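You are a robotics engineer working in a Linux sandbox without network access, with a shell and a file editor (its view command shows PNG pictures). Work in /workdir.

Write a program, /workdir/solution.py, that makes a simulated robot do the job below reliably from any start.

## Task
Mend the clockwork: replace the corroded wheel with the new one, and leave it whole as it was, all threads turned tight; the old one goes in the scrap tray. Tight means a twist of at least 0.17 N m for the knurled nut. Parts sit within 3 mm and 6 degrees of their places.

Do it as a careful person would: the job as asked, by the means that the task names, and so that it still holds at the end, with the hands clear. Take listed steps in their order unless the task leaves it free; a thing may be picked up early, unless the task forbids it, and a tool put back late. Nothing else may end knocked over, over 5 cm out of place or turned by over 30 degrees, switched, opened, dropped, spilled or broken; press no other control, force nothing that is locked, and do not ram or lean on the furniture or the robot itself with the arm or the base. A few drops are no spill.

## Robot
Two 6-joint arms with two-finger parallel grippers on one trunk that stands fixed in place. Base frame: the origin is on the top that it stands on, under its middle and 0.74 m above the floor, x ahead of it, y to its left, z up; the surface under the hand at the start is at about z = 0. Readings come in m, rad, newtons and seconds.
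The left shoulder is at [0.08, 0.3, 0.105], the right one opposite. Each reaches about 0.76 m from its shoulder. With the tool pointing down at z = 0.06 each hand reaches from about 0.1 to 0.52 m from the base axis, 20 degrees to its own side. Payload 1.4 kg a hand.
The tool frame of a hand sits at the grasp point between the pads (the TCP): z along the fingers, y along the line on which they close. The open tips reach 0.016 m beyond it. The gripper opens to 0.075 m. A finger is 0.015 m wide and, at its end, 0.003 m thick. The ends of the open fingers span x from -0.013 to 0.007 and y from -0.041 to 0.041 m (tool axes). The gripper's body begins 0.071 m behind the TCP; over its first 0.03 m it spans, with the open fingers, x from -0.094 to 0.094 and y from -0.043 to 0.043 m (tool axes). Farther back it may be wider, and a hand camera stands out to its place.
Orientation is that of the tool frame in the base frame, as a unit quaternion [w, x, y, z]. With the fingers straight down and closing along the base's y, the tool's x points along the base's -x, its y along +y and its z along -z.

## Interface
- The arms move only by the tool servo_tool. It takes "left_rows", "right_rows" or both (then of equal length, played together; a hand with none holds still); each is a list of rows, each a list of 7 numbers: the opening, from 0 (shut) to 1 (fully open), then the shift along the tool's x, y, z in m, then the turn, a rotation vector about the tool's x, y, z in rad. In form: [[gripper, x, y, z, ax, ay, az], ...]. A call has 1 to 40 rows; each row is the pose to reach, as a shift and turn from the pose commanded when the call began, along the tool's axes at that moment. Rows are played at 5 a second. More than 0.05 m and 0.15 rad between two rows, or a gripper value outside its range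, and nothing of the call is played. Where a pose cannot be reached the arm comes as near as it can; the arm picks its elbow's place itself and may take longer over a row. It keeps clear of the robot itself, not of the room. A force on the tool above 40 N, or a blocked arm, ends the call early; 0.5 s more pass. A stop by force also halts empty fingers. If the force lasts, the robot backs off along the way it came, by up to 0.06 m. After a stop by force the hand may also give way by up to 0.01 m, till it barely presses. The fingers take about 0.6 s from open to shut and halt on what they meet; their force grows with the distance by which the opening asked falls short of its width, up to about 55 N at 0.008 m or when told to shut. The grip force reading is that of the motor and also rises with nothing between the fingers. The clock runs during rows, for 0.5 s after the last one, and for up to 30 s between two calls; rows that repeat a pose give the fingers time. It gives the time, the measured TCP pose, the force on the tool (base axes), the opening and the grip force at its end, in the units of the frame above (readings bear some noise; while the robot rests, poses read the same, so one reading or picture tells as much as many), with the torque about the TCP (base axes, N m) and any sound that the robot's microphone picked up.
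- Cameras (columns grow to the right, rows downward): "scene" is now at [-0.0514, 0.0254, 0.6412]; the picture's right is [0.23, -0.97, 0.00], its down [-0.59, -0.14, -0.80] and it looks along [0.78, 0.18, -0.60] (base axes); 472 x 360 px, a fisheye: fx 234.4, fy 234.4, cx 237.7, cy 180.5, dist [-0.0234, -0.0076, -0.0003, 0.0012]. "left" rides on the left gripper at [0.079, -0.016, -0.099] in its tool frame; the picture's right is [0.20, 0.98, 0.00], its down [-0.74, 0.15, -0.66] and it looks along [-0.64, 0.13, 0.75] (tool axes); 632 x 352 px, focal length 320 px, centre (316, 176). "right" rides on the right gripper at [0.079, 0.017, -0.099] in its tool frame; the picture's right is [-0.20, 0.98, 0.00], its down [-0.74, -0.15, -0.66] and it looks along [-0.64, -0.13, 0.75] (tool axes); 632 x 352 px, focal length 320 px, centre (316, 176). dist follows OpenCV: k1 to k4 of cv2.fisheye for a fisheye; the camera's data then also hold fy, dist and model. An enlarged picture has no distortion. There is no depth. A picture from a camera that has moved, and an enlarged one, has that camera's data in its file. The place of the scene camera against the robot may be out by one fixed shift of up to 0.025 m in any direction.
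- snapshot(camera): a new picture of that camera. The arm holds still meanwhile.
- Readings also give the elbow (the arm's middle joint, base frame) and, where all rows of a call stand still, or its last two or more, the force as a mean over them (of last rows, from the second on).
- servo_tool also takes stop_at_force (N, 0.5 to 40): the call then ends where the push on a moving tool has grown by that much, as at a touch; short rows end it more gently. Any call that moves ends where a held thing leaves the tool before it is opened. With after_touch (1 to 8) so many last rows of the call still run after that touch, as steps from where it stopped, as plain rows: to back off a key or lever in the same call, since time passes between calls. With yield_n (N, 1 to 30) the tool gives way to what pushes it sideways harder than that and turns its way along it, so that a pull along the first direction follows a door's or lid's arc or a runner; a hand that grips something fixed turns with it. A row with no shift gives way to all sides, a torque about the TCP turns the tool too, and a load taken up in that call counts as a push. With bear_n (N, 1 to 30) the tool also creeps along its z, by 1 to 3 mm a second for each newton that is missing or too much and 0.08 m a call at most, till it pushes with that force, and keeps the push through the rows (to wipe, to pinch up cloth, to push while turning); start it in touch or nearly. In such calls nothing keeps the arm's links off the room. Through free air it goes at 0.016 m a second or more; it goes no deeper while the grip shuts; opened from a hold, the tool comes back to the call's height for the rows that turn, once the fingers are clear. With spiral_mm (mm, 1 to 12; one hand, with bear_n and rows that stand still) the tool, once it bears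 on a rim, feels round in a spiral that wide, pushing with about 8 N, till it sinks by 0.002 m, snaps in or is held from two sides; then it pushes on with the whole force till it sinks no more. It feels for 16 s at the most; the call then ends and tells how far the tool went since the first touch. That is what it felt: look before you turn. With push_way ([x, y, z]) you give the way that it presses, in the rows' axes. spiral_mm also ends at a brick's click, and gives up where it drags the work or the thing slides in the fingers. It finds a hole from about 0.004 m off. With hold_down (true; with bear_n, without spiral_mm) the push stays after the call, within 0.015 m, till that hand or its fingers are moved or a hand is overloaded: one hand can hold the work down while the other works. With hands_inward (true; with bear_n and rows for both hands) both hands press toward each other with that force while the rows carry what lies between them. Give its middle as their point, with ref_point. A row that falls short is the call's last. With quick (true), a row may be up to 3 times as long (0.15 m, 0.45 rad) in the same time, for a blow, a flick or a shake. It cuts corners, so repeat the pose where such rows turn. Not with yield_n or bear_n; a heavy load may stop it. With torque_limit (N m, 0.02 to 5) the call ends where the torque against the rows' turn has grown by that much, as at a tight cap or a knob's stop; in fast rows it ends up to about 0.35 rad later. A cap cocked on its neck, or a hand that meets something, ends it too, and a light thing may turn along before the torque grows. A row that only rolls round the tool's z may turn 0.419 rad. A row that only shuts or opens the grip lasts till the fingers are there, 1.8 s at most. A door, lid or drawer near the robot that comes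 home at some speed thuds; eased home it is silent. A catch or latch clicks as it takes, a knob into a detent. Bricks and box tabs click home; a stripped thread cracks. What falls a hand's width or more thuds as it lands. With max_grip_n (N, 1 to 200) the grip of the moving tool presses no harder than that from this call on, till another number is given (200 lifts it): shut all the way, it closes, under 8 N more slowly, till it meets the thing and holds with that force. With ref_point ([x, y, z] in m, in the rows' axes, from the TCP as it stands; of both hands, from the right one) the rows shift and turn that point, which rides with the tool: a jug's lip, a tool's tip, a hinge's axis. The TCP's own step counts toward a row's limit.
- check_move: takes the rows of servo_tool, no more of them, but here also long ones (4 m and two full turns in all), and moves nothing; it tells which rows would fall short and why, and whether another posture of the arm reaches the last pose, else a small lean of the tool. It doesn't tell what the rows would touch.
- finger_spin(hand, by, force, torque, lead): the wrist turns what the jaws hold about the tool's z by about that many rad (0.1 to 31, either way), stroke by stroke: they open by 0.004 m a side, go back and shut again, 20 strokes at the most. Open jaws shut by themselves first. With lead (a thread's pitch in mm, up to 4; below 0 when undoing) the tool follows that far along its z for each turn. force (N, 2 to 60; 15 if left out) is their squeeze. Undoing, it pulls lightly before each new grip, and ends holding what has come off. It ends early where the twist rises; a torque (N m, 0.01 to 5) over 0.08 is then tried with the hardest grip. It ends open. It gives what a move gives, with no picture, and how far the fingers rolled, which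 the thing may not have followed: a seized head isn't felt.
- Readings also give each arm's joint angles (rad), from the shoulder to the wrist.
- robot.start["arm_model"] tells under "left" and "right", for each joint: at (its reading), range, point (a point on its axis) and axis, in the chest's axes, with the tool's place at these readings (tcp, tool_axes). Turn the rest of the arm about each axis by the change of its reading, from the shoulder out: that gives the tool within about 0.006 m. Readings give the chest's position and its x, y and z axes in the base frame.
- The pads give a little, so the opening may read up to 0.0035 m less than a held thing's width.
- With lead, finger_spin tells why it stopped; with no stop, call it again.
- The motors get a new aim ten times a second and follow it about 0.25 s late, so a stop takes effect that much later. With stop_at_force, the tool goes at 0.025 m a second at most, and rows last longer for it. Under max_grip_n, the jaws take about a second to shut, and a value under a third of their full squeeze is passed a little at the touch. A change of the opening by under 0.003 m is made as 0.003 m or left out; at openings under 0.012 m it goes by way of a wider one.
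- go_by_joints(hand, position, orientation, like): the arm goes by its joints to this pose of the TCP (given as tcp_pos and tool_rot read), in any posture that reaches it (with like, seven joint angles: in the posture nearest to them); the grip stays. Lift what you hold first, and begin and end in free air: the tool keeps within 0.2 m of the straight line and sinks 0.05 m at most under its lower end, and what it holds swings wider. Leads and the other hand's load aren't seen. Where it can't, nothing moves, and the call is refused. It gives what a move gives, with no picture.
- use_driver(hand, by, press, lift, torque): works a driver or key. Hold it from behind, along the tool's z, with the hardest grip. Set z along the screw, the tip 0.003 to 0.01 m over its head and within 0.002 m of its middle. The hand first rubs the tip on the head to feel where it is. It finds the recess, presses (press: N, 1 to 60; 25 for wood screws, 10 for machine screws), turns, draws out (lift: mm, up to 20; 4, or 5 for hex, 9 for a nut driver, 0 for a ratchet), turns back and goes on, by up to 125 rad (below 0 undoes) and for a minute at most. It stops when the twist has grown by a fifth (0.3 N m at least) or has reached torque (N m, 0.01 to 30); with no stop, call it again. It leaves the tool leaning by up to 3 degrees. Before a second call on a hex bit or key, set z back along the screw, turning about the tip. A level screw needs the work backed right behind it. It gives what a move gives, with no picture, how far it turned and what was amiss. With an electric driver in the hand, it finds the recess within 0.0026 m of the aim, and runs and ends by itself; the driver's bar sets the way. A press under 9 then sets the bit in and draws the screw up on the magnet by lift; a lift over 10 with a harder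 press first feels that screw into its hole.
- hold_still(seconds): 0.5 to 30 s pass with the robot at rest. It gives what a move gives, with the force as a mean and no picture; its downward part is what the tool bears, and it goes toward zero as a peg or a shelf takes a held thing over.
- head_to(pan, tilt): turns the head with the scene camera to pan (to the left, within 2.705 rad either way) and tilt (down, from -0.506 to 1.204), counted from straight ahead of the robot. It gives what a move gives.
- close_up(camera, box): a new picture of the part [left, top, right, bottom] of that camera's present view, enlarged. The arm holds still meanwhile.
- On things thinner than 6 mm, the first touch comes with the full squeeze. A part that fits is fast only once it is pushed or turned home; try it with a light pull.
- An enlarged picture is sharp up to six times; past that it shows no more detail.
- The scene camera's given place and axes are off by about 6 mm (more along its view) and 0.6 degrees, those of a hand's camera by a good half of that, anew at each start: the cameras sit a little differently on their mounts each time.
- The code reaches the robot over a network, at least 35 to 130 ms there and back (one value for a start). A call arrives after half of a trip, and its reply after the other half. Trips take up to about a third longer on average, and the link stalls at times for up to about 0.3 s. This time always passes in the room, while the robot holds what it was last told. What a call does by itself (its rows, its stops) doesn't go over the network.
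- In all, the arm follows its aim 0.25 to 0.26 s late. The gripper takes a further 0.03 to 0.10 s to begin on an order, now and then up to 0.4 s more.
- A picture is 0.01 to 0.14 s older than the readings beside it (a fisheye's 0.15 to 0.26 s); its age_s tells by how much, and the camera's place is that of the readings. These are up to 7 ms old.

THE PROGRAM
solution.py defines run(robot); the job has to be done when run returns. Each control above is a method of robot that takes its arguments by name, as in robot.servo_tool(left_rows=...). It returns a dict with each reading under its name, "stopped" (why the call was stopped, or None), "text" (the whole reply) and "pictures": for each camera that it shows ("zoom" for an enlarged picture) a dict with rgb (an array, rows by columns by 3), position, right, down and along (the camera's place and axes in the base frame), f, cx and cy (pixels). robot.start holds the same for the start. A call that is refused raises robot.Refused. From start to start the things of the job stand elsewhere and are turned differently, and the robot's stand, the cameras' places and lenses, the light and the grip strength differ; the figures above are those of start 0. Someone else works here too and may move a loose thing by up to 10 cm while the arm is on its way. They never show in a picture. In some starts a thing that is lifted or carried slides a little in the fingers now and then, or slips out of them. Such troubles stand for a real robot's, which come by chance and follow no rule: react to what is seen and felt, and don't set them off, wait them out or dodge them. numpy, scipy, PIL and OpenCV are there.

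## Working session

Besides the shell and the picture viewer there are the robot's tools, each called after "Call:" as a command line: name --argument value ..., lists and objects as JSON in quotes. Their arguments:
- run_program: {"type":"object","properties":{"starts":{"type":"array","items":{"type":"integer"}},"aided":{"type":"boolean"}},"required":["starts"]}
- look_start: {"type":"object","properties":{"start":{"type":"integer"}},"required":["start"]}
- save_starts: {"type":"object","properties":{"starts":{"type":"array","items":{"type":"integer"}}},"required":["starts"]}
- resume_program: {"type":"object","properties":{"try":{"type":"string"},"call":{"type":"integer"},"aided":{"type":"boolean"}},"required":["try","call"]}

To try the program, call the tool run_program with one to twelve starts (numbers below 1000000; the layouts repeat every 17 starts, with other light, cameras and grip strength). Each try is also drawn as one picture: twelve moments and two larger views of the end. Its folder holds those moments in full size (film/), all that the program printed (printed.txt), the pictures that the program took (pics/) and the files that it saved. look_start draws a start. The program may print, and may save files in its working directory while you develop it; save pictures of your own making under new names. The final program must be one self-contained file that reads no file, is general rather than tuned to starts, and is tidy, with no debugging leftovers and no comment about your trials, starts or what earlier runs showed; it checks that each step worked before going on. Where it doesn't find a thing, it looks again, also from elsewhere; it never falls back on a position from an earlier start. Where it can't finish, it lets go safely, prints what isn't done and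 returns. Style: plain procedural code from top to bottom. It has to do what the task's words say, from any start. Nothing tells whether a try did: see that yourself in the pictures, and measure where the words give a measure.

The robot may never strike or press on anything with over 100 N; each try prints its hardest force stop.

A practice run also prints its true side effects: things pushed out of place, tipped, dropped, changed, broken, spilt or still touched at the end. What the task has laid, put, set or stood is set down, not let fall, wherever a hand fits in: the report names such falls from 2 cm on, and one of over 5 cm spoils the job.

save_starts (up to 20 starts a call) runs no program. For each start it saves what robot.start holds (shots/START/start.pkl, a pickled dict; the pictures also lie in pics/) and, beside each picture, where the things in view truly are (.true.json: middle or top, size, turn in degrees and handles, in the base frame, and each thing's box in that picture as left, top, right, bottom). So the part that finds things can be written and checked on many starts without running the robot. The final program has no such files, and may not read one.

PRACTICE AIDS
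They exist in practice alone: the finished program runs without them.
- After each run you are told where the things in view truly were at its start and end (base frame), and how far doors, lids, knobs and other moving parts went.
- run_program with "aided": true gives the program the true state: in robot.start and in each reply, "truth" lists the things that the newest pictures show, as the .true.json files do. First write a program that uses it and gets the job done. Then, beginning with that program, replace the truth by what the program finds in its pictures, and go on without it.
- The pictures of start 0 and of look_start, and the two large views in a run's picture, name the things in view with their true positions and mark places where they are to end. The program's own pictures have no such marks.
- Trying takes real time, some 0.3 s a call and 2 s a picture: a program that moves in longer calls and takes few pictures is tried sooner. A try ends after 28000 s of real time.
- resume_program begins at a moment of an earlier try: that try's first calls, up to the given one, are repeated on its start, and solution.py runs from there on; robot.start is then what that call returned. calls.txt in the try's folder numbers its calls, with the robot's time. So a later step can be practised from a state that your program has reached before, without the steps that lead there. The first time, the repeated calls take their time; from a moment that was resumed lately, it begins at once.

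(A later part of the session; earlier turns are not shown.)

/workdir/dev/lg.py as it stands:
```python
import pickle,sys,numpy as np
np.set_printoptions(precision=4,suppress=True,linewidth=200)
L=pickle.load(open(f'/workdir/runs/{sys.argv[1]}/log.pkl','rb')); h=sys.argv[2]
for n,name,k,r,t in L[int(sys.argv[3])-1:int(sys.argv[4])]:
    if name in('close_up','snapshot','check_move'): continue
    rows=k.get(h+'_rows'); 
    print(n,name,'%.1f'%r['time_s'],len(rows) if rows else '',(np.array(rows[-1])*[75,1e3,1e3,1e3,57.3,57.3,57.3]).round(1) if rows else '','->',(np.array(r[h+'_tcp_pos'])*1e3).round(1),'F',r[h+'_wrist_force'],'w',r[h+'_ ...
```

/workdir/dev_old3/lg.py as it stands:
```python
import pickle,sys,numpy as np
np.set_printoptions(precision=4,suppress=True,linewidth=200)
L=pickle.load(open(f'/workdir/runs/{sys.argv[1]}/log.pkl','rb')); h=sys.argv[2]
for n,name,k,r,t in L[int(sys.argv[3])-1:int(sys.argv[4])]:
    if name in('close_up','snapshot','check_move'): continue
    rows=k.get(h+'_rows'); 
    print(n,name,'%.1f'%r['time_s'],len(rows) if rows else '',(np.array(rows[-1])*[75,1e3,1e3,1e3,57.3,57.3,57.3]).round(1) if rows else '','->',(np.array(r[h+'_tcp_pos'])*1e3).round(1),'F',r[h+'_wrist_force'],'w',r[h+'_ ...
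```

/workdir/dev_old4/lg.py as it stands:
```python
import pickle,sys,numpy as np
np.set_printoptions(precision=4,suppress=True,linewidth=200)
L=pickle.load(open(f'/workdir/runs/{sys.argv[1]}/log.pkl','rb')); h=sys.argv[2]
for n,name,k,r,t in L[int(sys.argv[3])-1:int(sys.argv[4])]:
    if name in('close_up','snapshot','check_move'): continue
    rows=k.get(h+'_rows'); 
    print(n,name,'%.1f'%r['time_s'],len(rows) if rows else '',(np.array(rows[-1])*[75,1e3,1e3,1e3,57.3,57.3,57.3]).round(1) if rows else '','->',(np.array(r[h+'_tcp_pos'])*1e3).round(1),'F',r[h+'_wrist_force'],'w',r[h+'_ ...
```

```bash
cd /workdir; grep -E "STOPPED|INJ|=====|MISHAP|found|take |set down|search .* last" runs/028_start102/trace.txt | sed -n '/INJECTED second/,$p' | sed -E 's/ stand \[.*//' | cut -c1-200 | head -60; echo; grep -E "STOPPED|INJ|=====|MISHAP|found|take |set down" runs/028_start106/trace.txt | sed -n '/INJECTED bridge/,$p' | sed -E 's/ stand \[.*//'| cut -c1-150 | head -16
```

```text
[478 558s] INJECTED second nut [0.2084 0.2355 0.1402]
[478 558s] MISHAP second nut x
[479 559s] ===== search second nut 0
[489 563s] search second nut last [0.2084 0.2355 0.1402] suspects [[0.222, 0.356], [0.228, 0.199], [0.249, 0.266], [0.207, 0.063], [0.098, 0.66]]
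[512 623s] MISHAP second nut it is nowhere to be seen
[512 623s] ===== search second nut 1
[522 632s] search second nut last [0.2084 0.2355 0.1402] suspects [[0.222, 0.354], [0.228, 0.199], [0.225, 0.594], [0.25, 0.266], [0.207, 0.063], [0.095, 0.646]]
[547 696s] MISHAP second nut it is nowhere to be seen
[547 696s] ===== search second nut 2
[557 704s] search second nut last [0.2084 0.2355 0.1402] suspects [[0.222, 0.354], [0.228, 0.199], [0.226, 0.586], [0.249, 0.266], [0.207, 0.063], [0.094, 0.644]]
[583 765s] MISHAP second nut it is nowhere to be seen
[583 765s] ===== search second nut 3
[593 773s] search second nut last [0.2084 0.2355 0.1402] suspects [[0.222, 0.354], [0.226, 0.583], [0.228, 0.199], [0.249, 0.266], [0.207, 0.063], [0.316, 0.585], [0.094, 0.639], [0.172, 0.598], [0.25
[635 869s] found second nut [ 0.2047  0.2395  0.0281 -0.0999 -2.2285  2.0819]
[635 869s] ===== take_off first nut 1
[673 962s] set down first nut [ 0.3578  0.3331 -0.0036 -0.0237 -0.0121 -3.0904]
[673 962s] ===== take_off bridge 1
[675 964s] take bridge left [-0.002   0.      0.0225  2.2214 -2.2214 -0.    ] aside -0.30
[695 981s] set down bridge [ 0.3576  0.1888  0.0004 -0.0241  0.0134 -1.9354]
[695 981s] ===== park second nut 0
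[697 983s] take second nut left [ 0.0084  0.      0.0157  1.5678 -1.5678 -0.9291] aside -1.28
[708 994s] MISHAP second nut it is not in the fingers
[709 995s] ===== search second nut 4
[720 1000s] search second nut last [0.2075 0.2134 0.0793] suspects [[0.274, 0.377], [0.228, 0.345], [0.25, 0.284], [0.278, 0.433], [0.231, 0.588], [0.228, 0.199], [0.207, 0.063], [0.177, 0.602], [0.20
[767 1079s] MISHAP second nut it is nowhere to be seen
[767 1079s] ===== search second nut 5
[777 1087s] search second nut last [0.2075 0.2134 0.0793] suspects [[0.274, 0.378], [0.23, 0.343], [0.25, 0.284], [0.278, 0.434], [0.228, 0.199], [0.207, 0.063], [0.204, 0.252], [0.217, 0.596], [0.297
[815 1143s] MISHAP second nut it is nowhere to be seen
[815 1143s] ===== search second nut 6
[825 1152s] search second nut last [0.2075 0.2134 0.0793] suspects [[0.274, 0.377], [0.23, 0.342], [0.25, 0.284], [0.278, 0.433], [0.228, 0.199], [0.207, 0.063], [0.204, 0.252], [0.297, 0.486], [0.215
[860 1210s] MISHAP second nut it is nowhere to be seen
[860 1210s] ===== search second nut 7
[870 1218s] search second nut last [0.2075 0.2134 0.0793] suspects [[0.274, 0.378], [0.23, 0.343], [0.25, 0.284], [0.278, 0.434], [0.228, 0.199], [0.207, 0.063], [0.094, 0.644], [0.204, 0.252], [0.217
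[922 1320s] found second nut [ 0.2068  0.2369  0.0287  0.5289  2.1071 -2.0101]
[922 1320s] ===== park second nut 1
[923 1320s] take second nut right [-0.0124  0.      0.0157  1.8024  1.383   1.0682] aside 0.15
[947 1352s] MISHAP second nut it is not where it was
[947 1352s] ===== search second nut 8
[958 1359s] search second nut last [ 0.3238 -0.1337 -0.0017] suspects [[0.273, 0.378], [0.23, 0.342], [0.25, 0.284], [0.278, 0.434], [0.329, -0.145], [0.569, 0.246], [0.534, 0.193], [0.207, 0.063], [0
[962 1367s] found second nut [ 0.3324 -0.1253  0.0012  0.0261 -0.0455  0.6488]
[962 1367s] ===== put_back bridge 1
[964 1376s] take bridge left [-0.      0.      0.023   2.1435 -2.1435 -0.1611] aside -0.01
[998 1404s] ===== put_back first nut 1
[1000 1406s] take first nut left [-0.002   0.      0.0195 -3.1416  0.      0.    ] aside -0.06
[1054 1495s] STOPPED servo_tool stopped in row 22 (left hand): the torque grew by the amount asked; the commanded pose is now the measured one
[1068 1506s] ===== put_back second nut 1
[1070 1508s] take second nut left [ 0.0012  0.      0.0202 -2.3311 -1.7888  0.3523] aside -0.18
[1072 1512s] MISHAP second nut it is not where it was
[1072 1512s] ===== search second nut 9
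[1082 1519s] search second nut last [ 0.3324 -0.1253  0.0012] suspects [[0.222, 0.354], [0.329, -0.145], [0.569, 0.244], [0.25, 0.266], [0.534, 0.193], [0.207, 0.063], [0.22, 0.594], [0.11, 0.66], [0.
[1087 1528s] found second nut [ 0.3322 -0.1248  0.0009 -0.0247 -0.0495  2.2153]
[1087 1528s] ===== put_back second nut 2
[1089 1540s] take second nut left [ 0.0012  0.      0.0202  3.0421 -0.4005 -0.4598] aside -0.19
[1091 1545s] MISHAP second nut it is not where it was
[1091 1545s] ===== search second nut 10
[1101 1552s] search second nut last [ 0.3322 -0.1248  0.0009] suspects [[0.222, 0.354], [0.329, -0.145], [0.569, 0.246], [0.106, 0.66], [0.25, 0.266], [0.534, 0.191], [0.207, 0.063], [0.5, -0.058], [0
[1105 1559s] found second nut [ 0.3321 -0.125   0.0012 -0.0263 -0.0474  2.2186]
[1105 1559s] ===== put_back second nut 3
[1107 1570s] take second nut left [ 0.0012  0.      0.0202  3.0421 -0.4005 -0.4598] aside -0.18
[1109 1575s] MISHAP second nut it is not where it was

[495 626s] INJECTED bridge [0.328  0.095  0.1388]
[495 626s] MISHAP bridge x
[496 627s] ===== search bridge 0
[524 769s] found bridge [ 0.242   0.1134  0.021   1.8279 -2.1743 -0.3578]
[524 769s] ===== put_back bridge 1
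[525 769s] take bridge left [-0.0007  0.      0.0059 -0.4307 -0.0567  2.8498] aside -1.23
[533 797s] MISHAP bridge something is in the way
[533 797s] ===== put_back bridge 2
[535 798s] take bridge left [-0.0007 -0.      0.0059 -0.4307 -0.0567  2.8498] aside -1.22
[543 805s] MISHAP bridge something is in the way
[543 805s] ===== put_back bridge 3
[545 807s] take bridge left [-0.0007  0.      0.0059 -0.4307 -0.0567  2.8498] aside -1.23
[553 813s] MISHAP bridge something is in the way
[553 813s] ===== put_back bridge 4
[555 815s] take bridge left [-0.0007  0.      0.0059 -0.4307 -0.0567  2.8498] aside -1.22
[563 821s] MISHAP bridge something is in the way
```

```bash
cd /workdir; grep -E "^\[(94[0-7]|107[0-2]|1089|109[01]|110[7-9]) " runs/028_start102/trace.txt | cut -c1-200; echo;  grep -E "^\[(52[4-9]|53[0-5]) " runs/028_start106/trace.txt | cut -c1-200; cd dev; python3 lg.py 028_start106 left 525 535
```

```text
[941 1348s] down right stand-frame [431.6 170.8  18.3] lag [ 1.5 -0.   0.6] tilt [-26.2   6.2] q6 0.53 M [ 0.   -0.07  0.01] w 0.0237
[942 1349s] down right stand-frame [431.9 171.1  18.1] lag [ 1.7 -0.4  3.4] tilt [-26.2   6.2] q6 0.53 M [-0.04  0.01  0.02] w 0.0237
[943 1349s] down right stand-frame [431.8 171.1  18.1] lag [ 1.7 -0.3  6.4] tilt [-26.2   6.2] q6 0.53 M [-0.06 -0.05 -0.02] w 0.0237
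[947 1352s] v260 second nut  s 0.36 n 259 d [-1.1 -3.2 -1.8] [11.6 -1.3  0.1]
[947 1352s] MISHAP second nut it is not where it was
[947 1352s] ===== search second nut 8
[1070 1508s] check_move every row is in reach
[1070 1508s] take second nut left [ 0.0012  0.      0.0202 -2.3311 -1.7888  0.3523] aside -0.18
[1072 1512s] v305 second nut  s 0.00 n 0 d [0. 0. 0.] [0. 0. 0.]
[1072 1512s] MISHAP second nut it is not where it was
[1072 1512s] ===== search second nut 9
[1089 1540s] check_move every row is in reach
[1089 1540s] take second nut left [ 0.0012  0.      0.0202  3.0421 -0.4005 -0.4598] aside -0.19
[1091 1545s] v308 second nut  s 0.00 n 0 d [0. 0. 0.] [0. 0. 0.]
[1091 1545s] MISHAP second nut it is not where it was
[1091 1545s] ===== search second nut 10
[1107 1570s] check_move every row is in reach
[1107 1570s] take second nut left [ 0.0012  0.      0.0202  3.0421 -0.4005 -0.4598] aside -0.18
[1109 1575s] v311 second nut  s 0.00 n 0 d [0. 0. 0.] [0. 0. 0.]
[1109 1575s] MISHAP second nut it is not where it was
[1109 1575s] ===== search second nut 11

[524 769s] v178 id 0.57 bridge left s 0.77 n 186 d [-0.3  6.1  3.1] [-37.1   0.8   4.8]
[524 769s] found bridge [ 0.242   0.1134  0.021   1.8279 -2.1743 -0.3578] stand [ 0.3306  0.0947  0.     -0.     -0.     -1.5748] tray [0.4008 0.428 ]
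[524 769s] ===== put_back bridge 1
[525 769s] check_move every row is in reach
[525 769s] take bridge left [-0.0007  0.      0.0059 -0.4307 -0.0567  2.8498] aside -1.23
[528 792s] v179 bridge  s 0.81 n 138 d [-0.2  3.3 -2.6] [3.9 0.7 0.4]
[530 794s] v180 bridge  s 0.75 n 148 d [1.  1.4 0.6] [ 0.2 -0.1  0.3]
[532 795s] v181 bridge  s 0.76 n 151 d [ 1.  -0.1  1.2] [-0.3  0.   0.1]
[533 797s] MISHAP bridge something is in the way
[533 797s] ===== put_back bridge 2
[535 798s] check_move every row is in reach
[535 798s] take bridge left [-0.0007 -0.      0.0059 -0.4307 -0.0567  2.8498] aside -1.22
526 servo_tool 791.1 7 [ 68.  -62.4 -63.2   2.1   0.6   5.2  85.8] -> [240.  116.1 139.5] F [-0.6, 2.2, -2.3] w 0.0677 
527 servo_tool 792.1 2 [ 68.  -12.5  29.5  36.7   5.5   1.7   0.1] -> [257.2  94.  101.6] F [-3.2, 2.7, -1.7] w 0.0677 
529 servo_tool 794.0 2 [ 68.    2.2 -12.4  30.7   6.9   4.1  -0.4] -> [245.4 104.1  73.5] F [-0.8, 0.5, 0.4] w 0.0677 
531 servo_tool 795.2 2 [68.  -1.2 -0.8 25.2 -0.2  0.1  0.3] -> [240.8 109.3  50.6] F [1.6, -2.4, 1.5] w 0.0677 
533 servo_tool 796.6 3 [68.  -1.   0.7 20.9  0.3 -0.1  0.2] -> [240.9 109.7  48.3] F [-0.2, -4.6, 12.1] w 0.0673 
534 servo_tool 798.4 4 [  68.    12.9  -25.1 -107.6  -13.1   -3.4   -0.7] -> [240.5 111.5 137.9] F [0.0, 0.1, -1.2] w 0.0677 
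```

```bash
cd /workdir/dev && ls && wc -l *.py | tail -30
```

```text
T005.pkl
arm.py
ba0.py
ba1.py
ba2.py
ba3.py
base.py
dbg.py
e1.py
e10.py
e11.py
e12.py
e13.py
e14.py
e15.py
e2.py
e3.py
e4.py
e5.py
e6.py
e7.py
e8.py
e9.py
ed.py
err.py
err2.py
fing.py
fit.py
full.py
inj.py
job.py
kin.py
lg.py
mk
mkf
mont.py
ph.py
plan.py
scene.py
shapes.py
t_aud.py
t_d.py
t_diff.py
t_false.py
t_hand.py
t_nut.py
t_nut2.py
t_nut3.py
t_nut4.py
t_nut5.py
t_one.py
t_plan.py
t_reach.py
t_scene.py
t_set.py
t_spot.py
t_top.py
t_under.py
t_z.py
util.py
vis.py
   741 job.py
    34 kin.py
     7 lg.py
    11 mont.py
    25 ph.py
   317 plan.py
   139 scene.py
   103 shapes.py
    18 t_aud.py
    14 t_d.py
    25 t_diff.py
    12 t_false.py
    13 t_hand.py
    15 t_nut.py
    36 t_nut2.py
     6 t_nut3.py
    15 t_nut4.py
    20 t_nut5.py
     8 t_one.py
    25 t_plan.py
    14 t_reach.py
    21 t_scene.py
    14 t_set.py
    24 t_spot.py
     9 t_top.py
    15 t_under.py
    17 t_z.py
    14 util.py
   197 vis.py
  3258 total
```

```bash
cd /workdir/dev && cat job.py
```

```text
# ---------------------------------------------------------------- going about

def other_hand(hand):
    return "right" if hand == "left" else "left"


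def rise(robot, hand):
    W = true_tool(hand)
    if W[2, 3] < TRAVEL_Z - 0.006:
        move(robot, hand, need(overhead(hand, W, margin=0.0), "there is no way up"))


def rest(robot, hand):
    """Fold an arm out to its side."""
    if not ARM[hand]["resting"]:
        rise(robot, hand)
        way = 1.4 * ARM[hand]["side"]
        x, y = ARM[hand]["point"][0][:2] + 0.19 * np.array([np.cos(way), np.sin(way)])
        reply = swing(robot, hand, pointing((x, y, 0.155), way))
        if ARM[hand]["adrift"]:
            hold_here(robot, hand, reply)
        ARM[hand]["resting"] = True


def make_way(robot, hand):
    rest(robot, other_hand(hand))
    rise(robot, hand)


def travel(robot, hand, W, width=None, z=TRAVEL_Z):
    """Bring the tool over the pose W, with the other arm out of the way."""
    make_way(robot, hand)
    swing(robot, hand, need(overhead(hand, W, z, 0.02), "it is out of reach"), width)


def lag(hand):
    """How far the tool is from where it was sent, which tells how hard it presses."""
    return (ARM[hand]["read"] - ARM[hand]["aim"])[:3, 3]


def creep(robot, hand, W, step=0.03):
    """A straight move that has to end without pressing hard on anything."""
    move(robot, hand, W, step)
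    need(np.linalg.norm(lag(hand)) < 0.016, "something is in the way")


def nudge(robot, hand, shift, turn=(0, 0, 0), about=(0, 0, 0), step=0.03):
    """Send the tool on from where it was last sent, by a shift and a turn about a point."""
    D = frame(np.add(about, shift), rot(turn)) @ frame(np.negative(about))
    creep(robot, hand, D @ true_tool(hand, ARM[hand]["aim"]), step)


def ease(robot, hand):
    """Take back most of the push and twist with which the tool bears on something."""
    arm = ARM[hand]
    play(robot, hand, between(arm["aim"], arm["aim"] @ twist(0.65 * untwist(inv(arm["aim"]) @ arm["read"]))))


def trim(robot, hand, W):
    """Make up for what the soft arm falls short of the pose W."""
    for _ in range(3):
        short = (W - true_tool(hand))[:3, 3]
        if not 0.001 < np.linalg.norm(short) < 0.008 or np.linalg.norm(lag(hand)) > 0.007:
            break
        nudge(robot, hand, 0.8 * short)
    need(np.linalg.norm((W - true_tool(hand))[:3, 3]) < 0.0055, "the fingers do not get round it")


# ---------------------------------------------------------------- searching

def holder(name):
    return next((hand for hand, (held, _) in WORLD["held"].items() if held == name), None)


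def placed(name):
    return name in WORLD["loose"] or name in WORLD["fitted"]


def whereabouts(name):
    return WORLD["loose"][name] if name in WORLD["loose"] else WORLD["stand"] @ WORLD["fitted"][name]


def note(name, P):
    """Keep in mind where a part was seen, fitted or loose. P is None if it was not seen."""
    WORLD["loose"].pop(name, None)
    WORLD["fitted"].pop(name, None)
    WORLD["done"].discard(name)
    WORLD["last seen"][name] = need(P, "it is not where it was")[:3, 3]
    B = inv(WORLD["stand"]) @ P
    up = B[2, 3] - SEAT[name][2]
    true = B[2, 2] > 0.99 and (name != "bridge" or B[0, 0] > 0.99)
    if true and np.linalg.norm(B[:2, 3] - SEAT[name][:2]) < 0.003 and abs(up) < 0.003 + THREAD * (name in NUTS):
        WORLD["fitted"][name] = raised(flat(*SEAT[name], yaw_of(B)), max(up, 0) * (name in NUTS))
    else:
        WORLD["loose"][name] = P


def head_zoom(robot, point, size):
    pic = WORLD["lens"]
    Q = apply(inv(WORLD["head"] @ view_of(pic)["pose"]), point)
    half = max(pic["f"] * size / 2 / np.linalg.norm(Q), 30)
    u = unit(Q[:2]) * np.arccos(unit(Q)[2]) * pic["f"] + (pic["cx"], pic["cy"])
    u = np.clip(u, half, np.array(pic["rgb"].shape[1::-1]) - half)
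    box = [float(x) for x in (*(u - half), *(u + half))]
    view = view_of(robot.close_up(camera="scene", box=box)["pictures"]["zoom"])
    view["pose"] = WORLD["head"] @ view["pose"]
    return view


def survey(robot, pan):
    """With both arms out of the way, enlarged pictures of the whole table."""
    for hand in ARM:
        rest(robot, hand)
    robot.head_to(pan=pan, tilt=0.95)
    WORLD["lens"] = robot.snapshot(camera="scene")["pictures"]["scene"]
    return [head_zoom(robot, (x, y, 0), 0.43) for x in (0.19, 0.39) for y in (-0.33, 0.03, 0.39)]


def check_fitted(view, T):
    """Give up for lost the parts that do not show in their places on the stand, which is at T in the camera's frame."""
    for name in {*WORLD["fitted"]} - {"barrel"}:
        part = SHAPE[name]["plain"] if name in NUTS else SHAPE[name]
        found = fit(view, [(part, np.eye(4))], T @ WORLD["fitted"][name], spread(0.0006, (1, 1, 2)),
                    [(other, T @ B) for other, B in movement_parts(name)[1:]], 2, SHAPE[name]["turns"])
        say("audit", name, "%.2f" % found["score"], found["count"])
        if found["score"] < 0.25 and found["count"] > 0.4 * len(part["edges"]):
            WORLD["last seen"][name] = whereabouts(name)[:3, 3]
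            WORLD["done"].discard(name)
            del WORLD["fitted"][name]


def find_stand(robot, views):
    """Find the stand, and from its size in the picture how high the head's camera truly is."""
    E = [oblong(0.0999, 0.0499, 0.0267, 16, 8), oblong(0.1101, 0.0598, 0.0215, 12, 6)]
    if "bridge" in WORLD["fitted"]:
        E += [oblong(0.0999, 0.0119, 0.085, 12, 1), ring(0.026, 0.098, n=20)]
    for x, y, yaw in scan(views, np.vstack(E), np.arange(0, np.pi, 0.04), 3):
        view = head_zoom(robot, (x, y, 0.05), 0.27)
        T0 = inv(view["pose"]) @ flat(x, y, 0, yaw)
        found = fit(view, movement_parts(), T0, along_ray(T0, 0.018, spread(0.005, (0.8, 0.8, 2.5))), tries=24, turns=(0, np.pi))
        trace("head stand", "", view, found, movement_parts(), (), T0)
        if found["score"] > (0.45 if WORLD["stand"] is None else 0.36):
            S = view["pose"] @ found["pose"]
            if WORLD["stand"] is None:
                WORLD["head"] = raised(WORLD["head"], -S[2, 3])
                for view in views:
                    view["pose"] = raised(view["pose"], -S[2, 3])
            S = flat(*S[:2, 3], 0, yaw_of(S))
            if WORLD["stand"] is None or np.abs(untwist(inv(WORLD["stand"]) @ S) / (1, 1, 1, 1, 1, 5)).max() > 0.003:
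                WORLD["stand"] = S
            check_fitted(view, found["pose"])
            return True
    return False


def overlook(robot):
    """Look over the table for the stand, the tray and the bare places. Returns the pictures."""
    for pan in (0.0, 0.3, -0.3):
        views = survey(robot, pan)
        tray = tray_in(views) if find_stand(robot, views) else None
        if tray is not None:
            WORLD.update(tray=tray, bare=bare_table(views), doubt=False)
            WORLD.setdefault("at first", top_view(views, 0.008))
            return views
    raise Mishap("the stand or the scrap tray is nowhere to be seen")


def is_corroded(view, name, T):
    u = np.round(pixels(view, apply(T, ring(0.85 * SHAPE[name]["radius"], 0.01)[:, :3]))).astype(int)
    u = np.clip(u, 0, np.array(view["free"].shape[::-1]) - 1)
    r, g, _ = np.median(view["rgb"][u[:, 1], u[:, 0]], 0)
    return g > 1.15 * r


def find_spare(robot, views):
    """The pose of the new wheel if the head sees it stand on the table, else None."""
    best = (0.45, None)
    for x, y, _ in scan(views, ring(SHAPE["new wheel"]["radius"] - 0.001, 0.011), [0], 8):
        view = head_zoom(robot, (x, y, 0.01), field("new wheel"))
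        T0 = inv(view["pose"]) @ flat(x, y, 0)
        found = fit_part(view, "new wheel", T0, along_ray(T0, 0.008, spread(0.002, (6, 6, 4))), tries=12)
        if found["score"] > best[0] and not is_corroded(view, "new wheel", found["pose"]):
            best = (found["score"], view["pose"] @ found["pose"])
        if best[0] > 0.6:
            break
    return best[1]


def identify(robot, hand, name, point, up):
    """The pose of a part that lies any way up near a point, as this hand sees it, or None."""
    wide = look(robot, hand, point, 0.3 if name == "bridge" else field(name) + 0.09)
    camera = camera_pose(hand, wide)
    up, others = camera[:3, :3].T @ up, fitted_parts(camera, name)
    known = [apply(inv(camera) @ whereabouts(other), MIDDLE[:3, 3])
             for other in {*WORLD["loose"], *NUTS} - {name} if placed(other)]
    tried = []
    for draft in drafts(wide, name, apply(inv(camera), point), up, (0.93, 1.04, 1.17, 1.32, 1.5), others, 6, 2):
        p = apply(draft["pose"], MIDDLE[:3, 3])
        if draft["even"] < 0.2 or len(tried) > 2 or any(np.linalg.norm(unit(q) - unit(p)) * p[2] < 0.013 for q in tried + known):
            continue
        tried.append(p)
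        view = wide if name == "bridge" else look(robot, hand, apply(camera, p), 1.1 * field(name))
        fits = [detailed(view, name, close["pose"], others)
                for close in drafts(view, name, p, up, (0.9, 0.95, 1, 1.05, 1.1), others, 2, 8)[:6]]
        best = max(fits, key=lambda found: found["even"] * faces(name, found["pose"]))["pose"]
        found = max((detailed(view, name, T, others) for T in (best, best @ FLIP)), key=lambda found: found["even"])
        trace("id %.2f " % found["even"] + name, hand, view, found, [(SHAPE[name], np.eye(4))], others, draft["pose"])
        if (found["score"] > 0.48 and found["even"] > (0.52 if "wheel" in name else 0.35) and faces(name, found["pose"])
                and (name == "bridge" or is_corroded(view, name, found["pose"]) == (name == "old wheel"))):
            return camera @ found["pose"]
    return None


def examine(robot, name, point):
    """Bring a hand's camera to a point on the table and look for a part there. Its pose, or None."""
    for hand, W in vantages(point):
        meet_stand(robot, hand)
        make_way(robot, hand)
        if passable(robot, hand, [W], 0.075):
            swing(robot, hand, W, 0.075)
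            P = identify(robot, hand, name, point, (0, 0, 1))
            return P if P is not None and -0.025 < lowest(name, P) < (0.11 if on_stand(P) else 0.05) else None
    return None


def search(robot, name):
    """Look for a part where the table has changed and where it was last, and now and then all over the table."""
    views = overlook(robot)
    P = None if name in WORLD["last seen"] else find_spare(robot, views)
    last = WORLD["last seen"].get(name, WORLD["stand"][:3, 3])
    suspects = changes(top_view(views, 0.008), WORLD["at first"], ~WORLD["bare"] & ~under_parts(0.012))
    all_over = [np.array(p) for p in product((0.15, 0.27, 0.39, 0.51), np.arange(-0.6, 0.7, 0.15))]
    say("search", name, "last", last, "suspects", np.round(suspects, 3).tolist())
    for places in (suspects, [last[:2]], all_over * (WORLD["attempt"] % 4 == 3)):
        for x, y in sorted(places, key=lambda p: np.linalg.norm(p - last[:2])):
            P = examine(robot, name, np.array([x, y, 0.015])) if P is None else P
    note(name, need(P, "it is nowhere to be seen"))
    say("found", name, untwist(P), "stand", untwist(WORLD["stand"]), "tray", WORLD["tray"][:2, 3])


# ---------------------------------------------------------------- taking and setting down

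def meet_stand(robot, hand):
    """Let a hand that has not seen the stand yet have a look at the whole of it, if it is near enough."""
    S = WORLD["stand"]
    out = from_base(hand, S[:3, 3])
    if not ARM[hand]["known"] and np.linalg.norm(out) < 0.58:
        yaw = yaw_of(S) + np.pi / 2
        yaw += np.pi * (np.cos(yaw - bearing(hand, S[:3, 3])) < 0)
        p = S[:2, 3] - 0.035 * np.array([np.cos(yaw), np.sin(yaw)]) - unit(out) * max(np.linalg.norm(out) - 0.4, 0)
        travel(robot, hand, pointing((*p, 0), yaw), None, 0.16)
        check_stand(robot, hand)


def check_stand(robot, hand, view=None):
    WORLD["doubt"] = not sight_stand(hand, view or look(robot, hand))
    need(not WORLD["doubt"], "the stand is not where it was")


def reach_fitted(robot, hand, name, W):
    """Bring the open fingers round a part of the movement."""
    meet_stand(robot, hand)
    travel(robot, hand, W, opening(name))
    check_stand(robot, hand)
    creep(robot, hand, raised(W, 0.018))
    check_stand(robot, hand)
    creep(robot, hand, W, 0.01)
    check_stand(robot, hand)
    trim(robot, hand, W)


def close_in(robot, hand, name, P, W):
    """Bring the open fingers to the pose W round the part at P, following it by eye. Returns where it is."""
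    stages = (0.012, 5, 0.045, 0.02), (0.003, 3, 0.02, 0.02), (0.002, 2, 0.0, 0.01), (0.002, 2, 0.0, None)
    for shift, tilt, back, step in stages:
        seen = sight_part(robot, hand, name, P, shift, tilt)
        if not holder(name):
            note(name, seen)
        R = tipping(P[:3, 2], need(seen, "it is not where it was")[:3, 2])
        if name == "bridge":
            R = rot(seen[:3, 2] * wrapped(2 * yaw_of(inv(frame(R=R) @ P) @ seen)) / 2) @ R
        W, P = frame(seen[:3, 3], R if step else None) @ frame(-P[:3, 3]) @ W, seen
        if step:
            creep(robot, hand, backed(W, back), step)
    trim(robot, hand, W)
    return P


def draw_off(robot, hand):
    """Raise a held part straight up till it is free of its pin or of the table."""
    name, B = WORLD["held"][hand]
    W = true_tool(hand)
    up = min(clearance(name, W @ B) + 0.003, TRAVEL_Z - W[2, 3])
    if up > 0:
        move(robot, hand, raised(W, up), 0.01)


def squeezed(hand, name, P):
    """The pose in the tool's frame of a part that stood at P, once the fingers have pushed it to their middle."""
    B = inv(true_tool(hand)) @ P
    pads = np.array([0, 0, SHAPE[name]["pads"][int(B[2, 2] > 0)]])
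    return frame(apply(B, pads) * (1, 0, 1), tipping(B[:3, 2], unit(B[:3, 2] * (1, 0, 1))) @ B[:3, :3]) @ frame(-pads)


def lift(robot, hand, name, P):
    """Shut the fingers on the part at P and lift it."""
    set_grip(robot, hand, 0)
    WORLD["loose"].pop(name, None)
    WORLD["fitted"].pop(name, None)
    WORLD["held"][hand] = name, squeezed(hand, name, P)
    state(hand, "shut on " + name)
    need(gripping(hand), "it is not in the fingers")
    draw_off(robot, hand)
    sight_held(robot, hand)
    rise(robot, hand)
    return hand


def take(robot, name):
    """Pick a part up with the handiest grip that the robot can get to. Returns the hand."""
    P = whereabouts(name)
    for hand, W in islice(grips(name, P), 80):
        meet_stand(robot, hand)
        make_way(robot, hand)
        if passable(robot, hand, [overhead(hand, W), raised(W, 0.03), W], opening(name)):
            say("take", name, hand, untwist(inv(W) @ P), "aside %.2f" % wrapped(heading(W) - bearing(hand, P[:3, 3])))
            if name in WORLD["fitted"]:
                reach_fitted(robot, hand, name, W)
                return lift(robot, hand, name, P)
            travel(robot, hand, W, opening(name))
            if true_tool(hand)[:3, 2] @ W[:3, 2] < 0.985 or W[2, 2] > -0.93:
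                creep(robot, hand, need(overhead(hand, backed(W, 0.08), backed(W, 0.08)[2, 3]), "it is out of reach"))
< truncated lines 335-392 >
...d, P):
    """Stand the held part at P on the table or in the tray."""
    name, B = WORLD["held"][hand]
    travel(robot, hand, need(tool_for(hand, name, P, B), "the place is out of reach"))
    sight_held(robot, hand, False)
    W = need(tool_for(hand, name, P, WORLD["held"][hand][1], 0.02), "the place is out of reach")
    creep(robot, hand, raised(W, 0.03))
    creep(robot, hand, raised(W, -0.004), 0.007)
    for _ in range(6):
        state(hand, "down")
        if lag(hand)[2] > 0.005:
            break
        nudge(robot, hand, (0, 0, -0.003))
    need(lag(hand)[2] > 0.004, "there is nothing to stand it on")
    P = let_go(robot, hand)
    note(name, sight_part(robot, hand, name, P, 0.003, 3))
    say("set down", name, untwist(WORLD["loose"][name]))


def park(robot, name):
    """Stand a part upright on the bare table."""
    hand = in_hand(robot, name)
    set_down(robot, hand, free_place(hand))


def fetch(robot, name):
    """Get a part into a hand that can bring it to where it belongs, by way of the table if need be."""
    for _ in range(4):
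        hand = in_hand(robot, name)
        if suits(hand, name, WORLD["held"][hand][1], 0.04):
            return hand
        park(robot, name)
    raise Mishap("no hand can bring it there")


def scrap(robot, name):
    """Lay a wheel in the scrap tray."""
    hand, tray = fetch(robot, name), WORLD["tray"]
    way = bearing(hand, tray[:3, 3])
    travel(robot, hand, pointing(apply(flat(*tray[:3, 3], way), (-0.05, -0.13 * ARM[hand]["side"], 0)), way), z=0.15)
    view = look(robot, hand)
    blank(view, apply(inv(ARM[hand]["mount"]) @ WORLD["held"][hand][1], ring(0.032, 0.01)[:, :3]))
    view["pose"] = camera_pose(hand, view)
    seen = tray_in([view])
    say("tray", tray[:2, 3], None if seen is None else seen[:2, 3])
    WORLD["doubt"] = seen is None or np.linalg.norm((seen - tray)[:3, 3]) > 0.035
    need(not WORLD["doubt"], "the tray is not where it was")
    set_down(robot, hand, seen)
    P = WORLD["loose"][name]
    need(np.linalg.norm((P - seen)[:2, 3]) < 0.025 and P[2, 2] > 0.98, "it does not lie flat in the tray")
    WORLD["done"].add(name)


# ---------------------------------------------------------------- fitting a part on its pins

def shrunk(v, by):
    return unit(v) * max(np.linalg.norm(v) - by, 0)


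def misfit(hand, goal):
    """Where the held part is, the level shift and the turn that put it over the goal, and how far its holes are off."""
    name, B = WORLD["held"][hand]
    now = true_tool(hand) @ B
    shift = (goal - now)[:3, 3] * (1, 1, 0)
    turn = np.r_[shrunk(np.cross(now[:3, 2], (0, 0, 1))[:2], 0.012), yaw_of(inv(now) @ goal) * (name == "bridge")]
    return now[:3, 3], shift, turn, np.linalg.norm(shift) + 0.07 * abs(turn[2]) + 0.03 * np.linalg.norm(turn[:2])


def watch(robot, hand):
    view = sight_held(robot, hand)
    check_stand(robot, hand, view if WORLD["held"][hand][0] == "bridge" else None)


def thread_on(robot, hand):
    """Lower the held part, steering by the pictures, till its pins have entered it."""
    name, B = WORLD["held"][hand]
    meet_stand(robot, hand)
    travel(robot, hand, need(tool_for(hand, name, seat(name), B), "its seat is out of reach"))
    watch(robot, hand)
    B, pin = WORLD["held"][hand][1], SHAPE[name]["pin"]
    W = need(tool_for(hand, name, seat(name), B, 0.02), "its seat is out of reach")
    goal = W @ B
    creep(robot, hand, raised(W, pin + 0.011), 0.02)
    free, blocked, middle = max(lag(hand)[2], -0.002), 0, goal
    for _ in range(30):
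        watch(robot, hand)
        p, shift, turn, off = misfit(hand, goal)
        above = p[2] - goal[2, 3] - pin
        say("thread", name, "above %.1f off %.1f" % (above * 1e3, off * 1e3), (shift[:2] * 1e3).round(1), np.degrees(turn).round(1), "lag", (lag(hand) * 1e3).round(1))
        need(off < 0.02, "it has shifted in the fingers")
        if above < -0.003:
            need(off < 0.003, "it went down beside its pin")
            return goal
        if above < 0.001 and lag(hand)[2] > free + 0.0045 or above < 0.005 and lag(hand)[2] > free + 0.007:
            blocked += 1
            drop = (0.0, 0.002, -0.012)[(blocked - 1) % 3]
            if drop < 0:
                way = heading(W) + (0, np.pi, np.pi / 2, -np.pi / 2)[(blocked // 3 - 1) % 4] + np.pi * (above > 0)
                goal = frame((0.0012 * np.cos(way), 0.0012 * np.sin(way), 0)) @ middle
        elif above < -0.0014 and off < 0.003:
            nudge(robot, hand, (0, 0, -0.004), step=0.003)
            continue
        elif off < 0.0009:
            drop = np.clip(above - 0.002, 0.004, 0.006)
        else:
            drop = np.clip(above - 0.003 - 0.3 * off, 0.0, 0.005)
        nudge(robot, hand, 0.8 * shift - (0, 0, drop), 0.8 * turn, p, step=0.003)
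        for _ in range(4 if off > 0.0009 or above > drop else 0):
            p, shift, turn, off = misfit(hand, goal)
            if off > 0.0005 and np.linalg.norm(lag(hand)[:2]) < 0.007:
                nudge(robot, hand, shift, turn, p)
    raise Mishap("it does not go on")


def put_on(robot, hand):
    """Slide the held wheel or bridge down onto its seat."""
    name = WORLD["held"][hand][0]
    goal = thread_on(robot, hand)
    for _ in range(3):
        height = (true_tool(hand) @ WORLD["held"][hand][1] - goal)[2, 3]
        nudge(robot, hand, (0, 0, lag(hand)[2] - height - 0.006), step=0.004)
        watch(robot, hand)
        state(hand, "pressed")
        if (true_tool(hand) @ WORLD["held"][hand][1] - goal)[2, 3] < 0.0015:
            break
    P = let_go(robot, hand)
    WORLD["fitted"][name] = inv(WORLD["stand"]) @ P
    sight_stand(hand, look(robot, hand))
    P = sight_part(robot, hand, name, P, 0.002, 2)
    note(name, P)
    say("seated", name, ((inv(seat(name)) @ P)[:3, 3] * 1e3).round(1), np.degrees(P[:2, 2]).round(1))
    need(name in WORLD["fitted"], "it is not on its seat")


# ---------------------------------------------------------------- the nuts

def arc(hand, name, lean, a, b, rise_a, rise_b, step):
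    """Tool poses that turn a nut from the heading a to the heading b."""
    n = max(1, int(np.ceil(abs(b - a) / step)))
    poses = [nut_pose(name, a + (b - a) * t, lean, rise_a + (rise_b - rise_a) * t) for t in np.arange(1, n + 1) / n]
    return [forward(hand, need(joints_for(hand, W, -0.03), "it is out of reach"))[0] for W in poses]


def heading_now(hand, name):
    ahead = bearing(hand, seat(name)[:3, 3])
    return ahead + wrapped(heading(true_tool(hand, ARM[hand]["aim"])) - ahead)


def stroke(robot, hand, name, lean, a, b, rise_a, rise_b, grip):
    """Open, go back to the heading a, shut to the width grip, and turn the nut to the heading b."""
    back = arc(hand, name, lean, heading_now(hand, name), a, rise_a, rise_a, 0.42)
    back[:1] = between(ARM[hand]["aim"], back[0], 0.1, 0.44)
    turn = arc(hand, name, lean, a, b, rise_a, rise_b, 0.42) if a != b else []
    grips = [0.035 / 0.075] * (len(back) + 2) + [grip / 0.075] * (len(turn) + 1)
    play(robot, hand, [ARM[hand]["aim"]] + back + back[-1:] * 2 + turn, grips, quick=True)


def nut_height(robot, hand, name, guess):
    """How far a nut on or over its stud stands above its seat."""
    WORLD["fitted"][name] = raised(frame(SEAT[name]), guess)
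    sight_stand(hand, look(robot, hand))
    P = raised(seat(name), guess)
    view = look(robot, hand, apply(P, (0, 0, 0.01)), field(name) + 0.006)
    camera = camera_pose(hand, view)
    for aside, tries in ((0.0006, 6), (0.002, 30)):
        found = fit_part(view, name, inv(camera) @ P, spread(np.array([aside, aside, 0.003]), 1000 * aside + 0.4), tries=tries)
        if found["score"] > 0.5:
            break
    WORLD["last seen"][name] = P[:3, 3]
    if found["score"] < 0.3:
        note(name, None)
    say("nut", ((camera @ found["pose"] - seat(name))[:3, 3] * 1e3).round(1))
    return (camera @ found["pose"] - seat(name))[2, 3]


def reach_nut(robot, name):
    """Bring the open fingers round a nut on its stud. Returns the hand, its lean and the ends of its strokes."""
    hand, lean, _, _ = nut_grip(name)
    WORLD["done"].discard(name)
    P = WORLD["stand"] @ WORLD["fitted"][name]
    reach_fitted(robot, hand, name, need(tool_for(hand, name, P, usual_hold(name, lean)), "it is out of reach"))
    return nut_grip(name, [hand])


def unscrew(robot, name):
    """Turn a nut off its stud and lift it away."""
    hand, lean, a, b = reach_nut(robot, name)
    height = nut_height(robot, hand, name, WORLD["fitted"][name][2, 3] - SEAT[name][2])
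    for _ in range(30):
        up = min(height, THREAD)
        stroke(robot, hand, name, lean, a, b, up, up + 0.003, 0.0)
        height += PITCH * (b - a) / (2 * np.pi)
        state(hand, "height %.1f" % (height * 1e3))
        need(ARM[hand]["width"] > 0.02, "the fingers came off it")
        if height > THREAD + 0.0003:
            nudge(robot, hand, (0, 0, 0.006))
            state(hand, "pull")
            height = nut_height(robot, hand, name, THREAD + 0.003)
            if height > THREAD + 0.002:
                return lift(robot, hand, name, raised(seat(name), height))
            nudge(robot, hand, (0, 0, -0.008))
    raise Mishap("it does not come off")


def twist_felt(hand):
    return -ARM[hand]["moment"] @ ARM[hand]["read"][:3, 2]


def tighten(robot, hand, name, lean, a, b, up):
    """Turn a nut slowly with the full grip till it is tight. False if the stroke ends before that."""
    stroke(robot, hand, name, lean, b, b, up, up, 0.0)
    reply = play(robot, hand, arc(hand, name, lean, b, a + 0.3, up, up, 0.12), torque_limit=0.13)
    way, firm = heading_now(hand, name), 0
    state(hand, "slow to %.2f of %.2f" % (way, a))
    while reply["stopped"] and way > a + 0.1:
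        way -= 0.05 if twist_felt(hand) > 0.12 else 0.1
        play(robot, hand, arc(hand, name, lean, way, way, up, up, 1))
        say("torque %.2f lag %.3f" % (twist_felt(hand), rotvec((ARM[hand]["read"] @ inv(ARM[hand]["aim"]))[:3, :3])[2]))
        firm += twist_felt(hand) > 0.32
        if firm > 5 or firm > 1 and twist_felt(hand) > 0.42:
            ease(robot, hand)
            return True
    ease(robot, hand)
    return False


def screw_on(robot, hand):
    """Put the held nut on its stud and turn it tight."""
    name = WORLD["held"][hand][0]
    thread_on(robot, hand)
    nudge(robot, hand, (0, 0, min(lag(hand)[2] - 0.004, 0)))
    ease(robot, hand)
    set_grip(robot, hand, 0.035)
    del WORLD["held"][hand]
    WORLD["fitted"][name] = raised(frame(SEAT[name]), THREAD)
    turn_home(robot, name, *nut_grip(name, [hand]))


def turn_home(robot, name, hand, lean, a, b):
    """Run a nut down its stud with light strokes, then tighten it."""
    look_from, travel_down = heading_now(hand, name), PITCH * (b - a) / (2 * np.pi)
    height = WORLD["fitted"][name][2, 3] - SEAT[name][2]
    for _ in range(6):
        height = nut_height(robot, hand, name, height)
        if height > THREAD + 0.003:
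            note(name, raised(seat(name), height))
            raise Mishap("it has not reached its thread")
        sag = max(-lag(hand)[2], 0)
        for _ in range(int(min(height - 0.0008, 0.0045) / travel_down)):
            stroke(robot, hand, name, lean, b, a, height + sag - 0.001, height + sag - 0.0015 - travel_down, 0.0225)
            height -= travel_down
            state(hand, "fast")
        tight = height < 0.0016 and any(tighten(robot, hand, name, lean, a, b, sag) for _ in range(3))
        stroke(robot, hand, name, lean, look_from, look_from, height + sag, height + sag, 0.035)
        if tight:
            need(nut_height(robot, hand, name, 0.0) < 0.0015, "it binds before it is home")
            WORLD["done"].add(name)
            return
    raise Mishap("it does not get tight")


# ---------------------------------------------------------------- the job

STACK = ("old wheel", "new wheel", "third wheel", "escape wheel", "bridge", *NUTS)
ATTEMPTS = 12


def take_off(robot, name):
    if name in NUTS and name in WORLD["fitted"]:
        unscrew(robot, name)
    park(robot, name)


def put_back(robot, name):
    if name in WORLD["fitted"]:
        turn_home(robot, name, *reach_nut(robot, name))
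    else:
        (screw_on if name in NUTS else put_on)(robot, fetch(robot, name))


def inspect(robot, _):
    overlook(robot)


def not_done():
    """The parts that are not yet as they are to end, in the order in which they are due."""
    return [name for name in STACK if name not in WORLD["done" if name in ("old wheel", *NUTS) else "fitted"]]


def next_step():
    """The step that is due as things now are, and the name of its part."""
    if WORLD["doubt"]:
        return inspect, "movement"
    for name, _ in WORLD["held"].values():
        return park, name
    for name in STACK:
        if not placed(name):
            return search, name
    top_down = [name for name in STACK[::-1] if name in WORLD["fitted"]]
    for name, P in WORLD["loose"].items():
        if on_stand(P):
            return (take_off, top_down[0]) if buried(name) else (park, name)
    for name in not_done():
        if name not in NUTS and top_down and STACK.index(top_down[0]) > STACK.index(name):
            return take_off, top_down[0]
        return scrap if name == "old wheel" else put_back, name
    return inspect, "whole job"


def free_hands(robot, _):
    """Open fingers that carry nothing, lest they drag what they are shut on, and lift what is held clear."""
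    for hand, arm in ARM.items():
        if hand in WORLD["held"] and not gripping(hand):
            WORLD["last seen"][WORLD["held"].pop(hand)[0]] = true_tool(hand)[:3, 3]
        if hand in WORLD["held"]:
            draw_off(robot, hand)
        elif arm["grip"] < 0.35:
            set_grip(robot, hand, max(arm["width"] + 0.012, 0.028))
        if arm["adrift"]:
            rest(robot, hand)


def attempt(robot, step, name):
    """Try a step. If it goes wrong, leave the hands so that any other step can follow, and return False."""
    try:
        step(robot, name)
        return True
    except (Mishap, robot.Refused, ArithmeticError, LookupError, ValueError, cv2.error) as mishap:
        print(f"{name}: {mishap}")
        say("MISHAP", name, mishap)
    if step is not free_hands:
        attempt(robot, free_hands, name)
    return False


def withdraw(robot, _):
    """Set down whatever is still held, and fold the arms away."""
    for hand in list(WORLD["held"]):
        set_down(robot, hand, free_place(hand))
    for hand in ARM:
        rest(robot, hand)


def begin(robot):
    WORLD.clear()
    WORLD.update({"stand": None, "head": np.eye(4), "attempt": 0, "doubt": False, "loose": {}, "held": {}, "last seen": {},
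                  "done": set(), "fitted": {name: frame(SEAT[name]) for name in SEAT if name != "new wheel"}})
    set_up_arms(robot.start)
    for hand in ARM:
        calibrate_camera(hand, robot.start["pictures"][hand])
```

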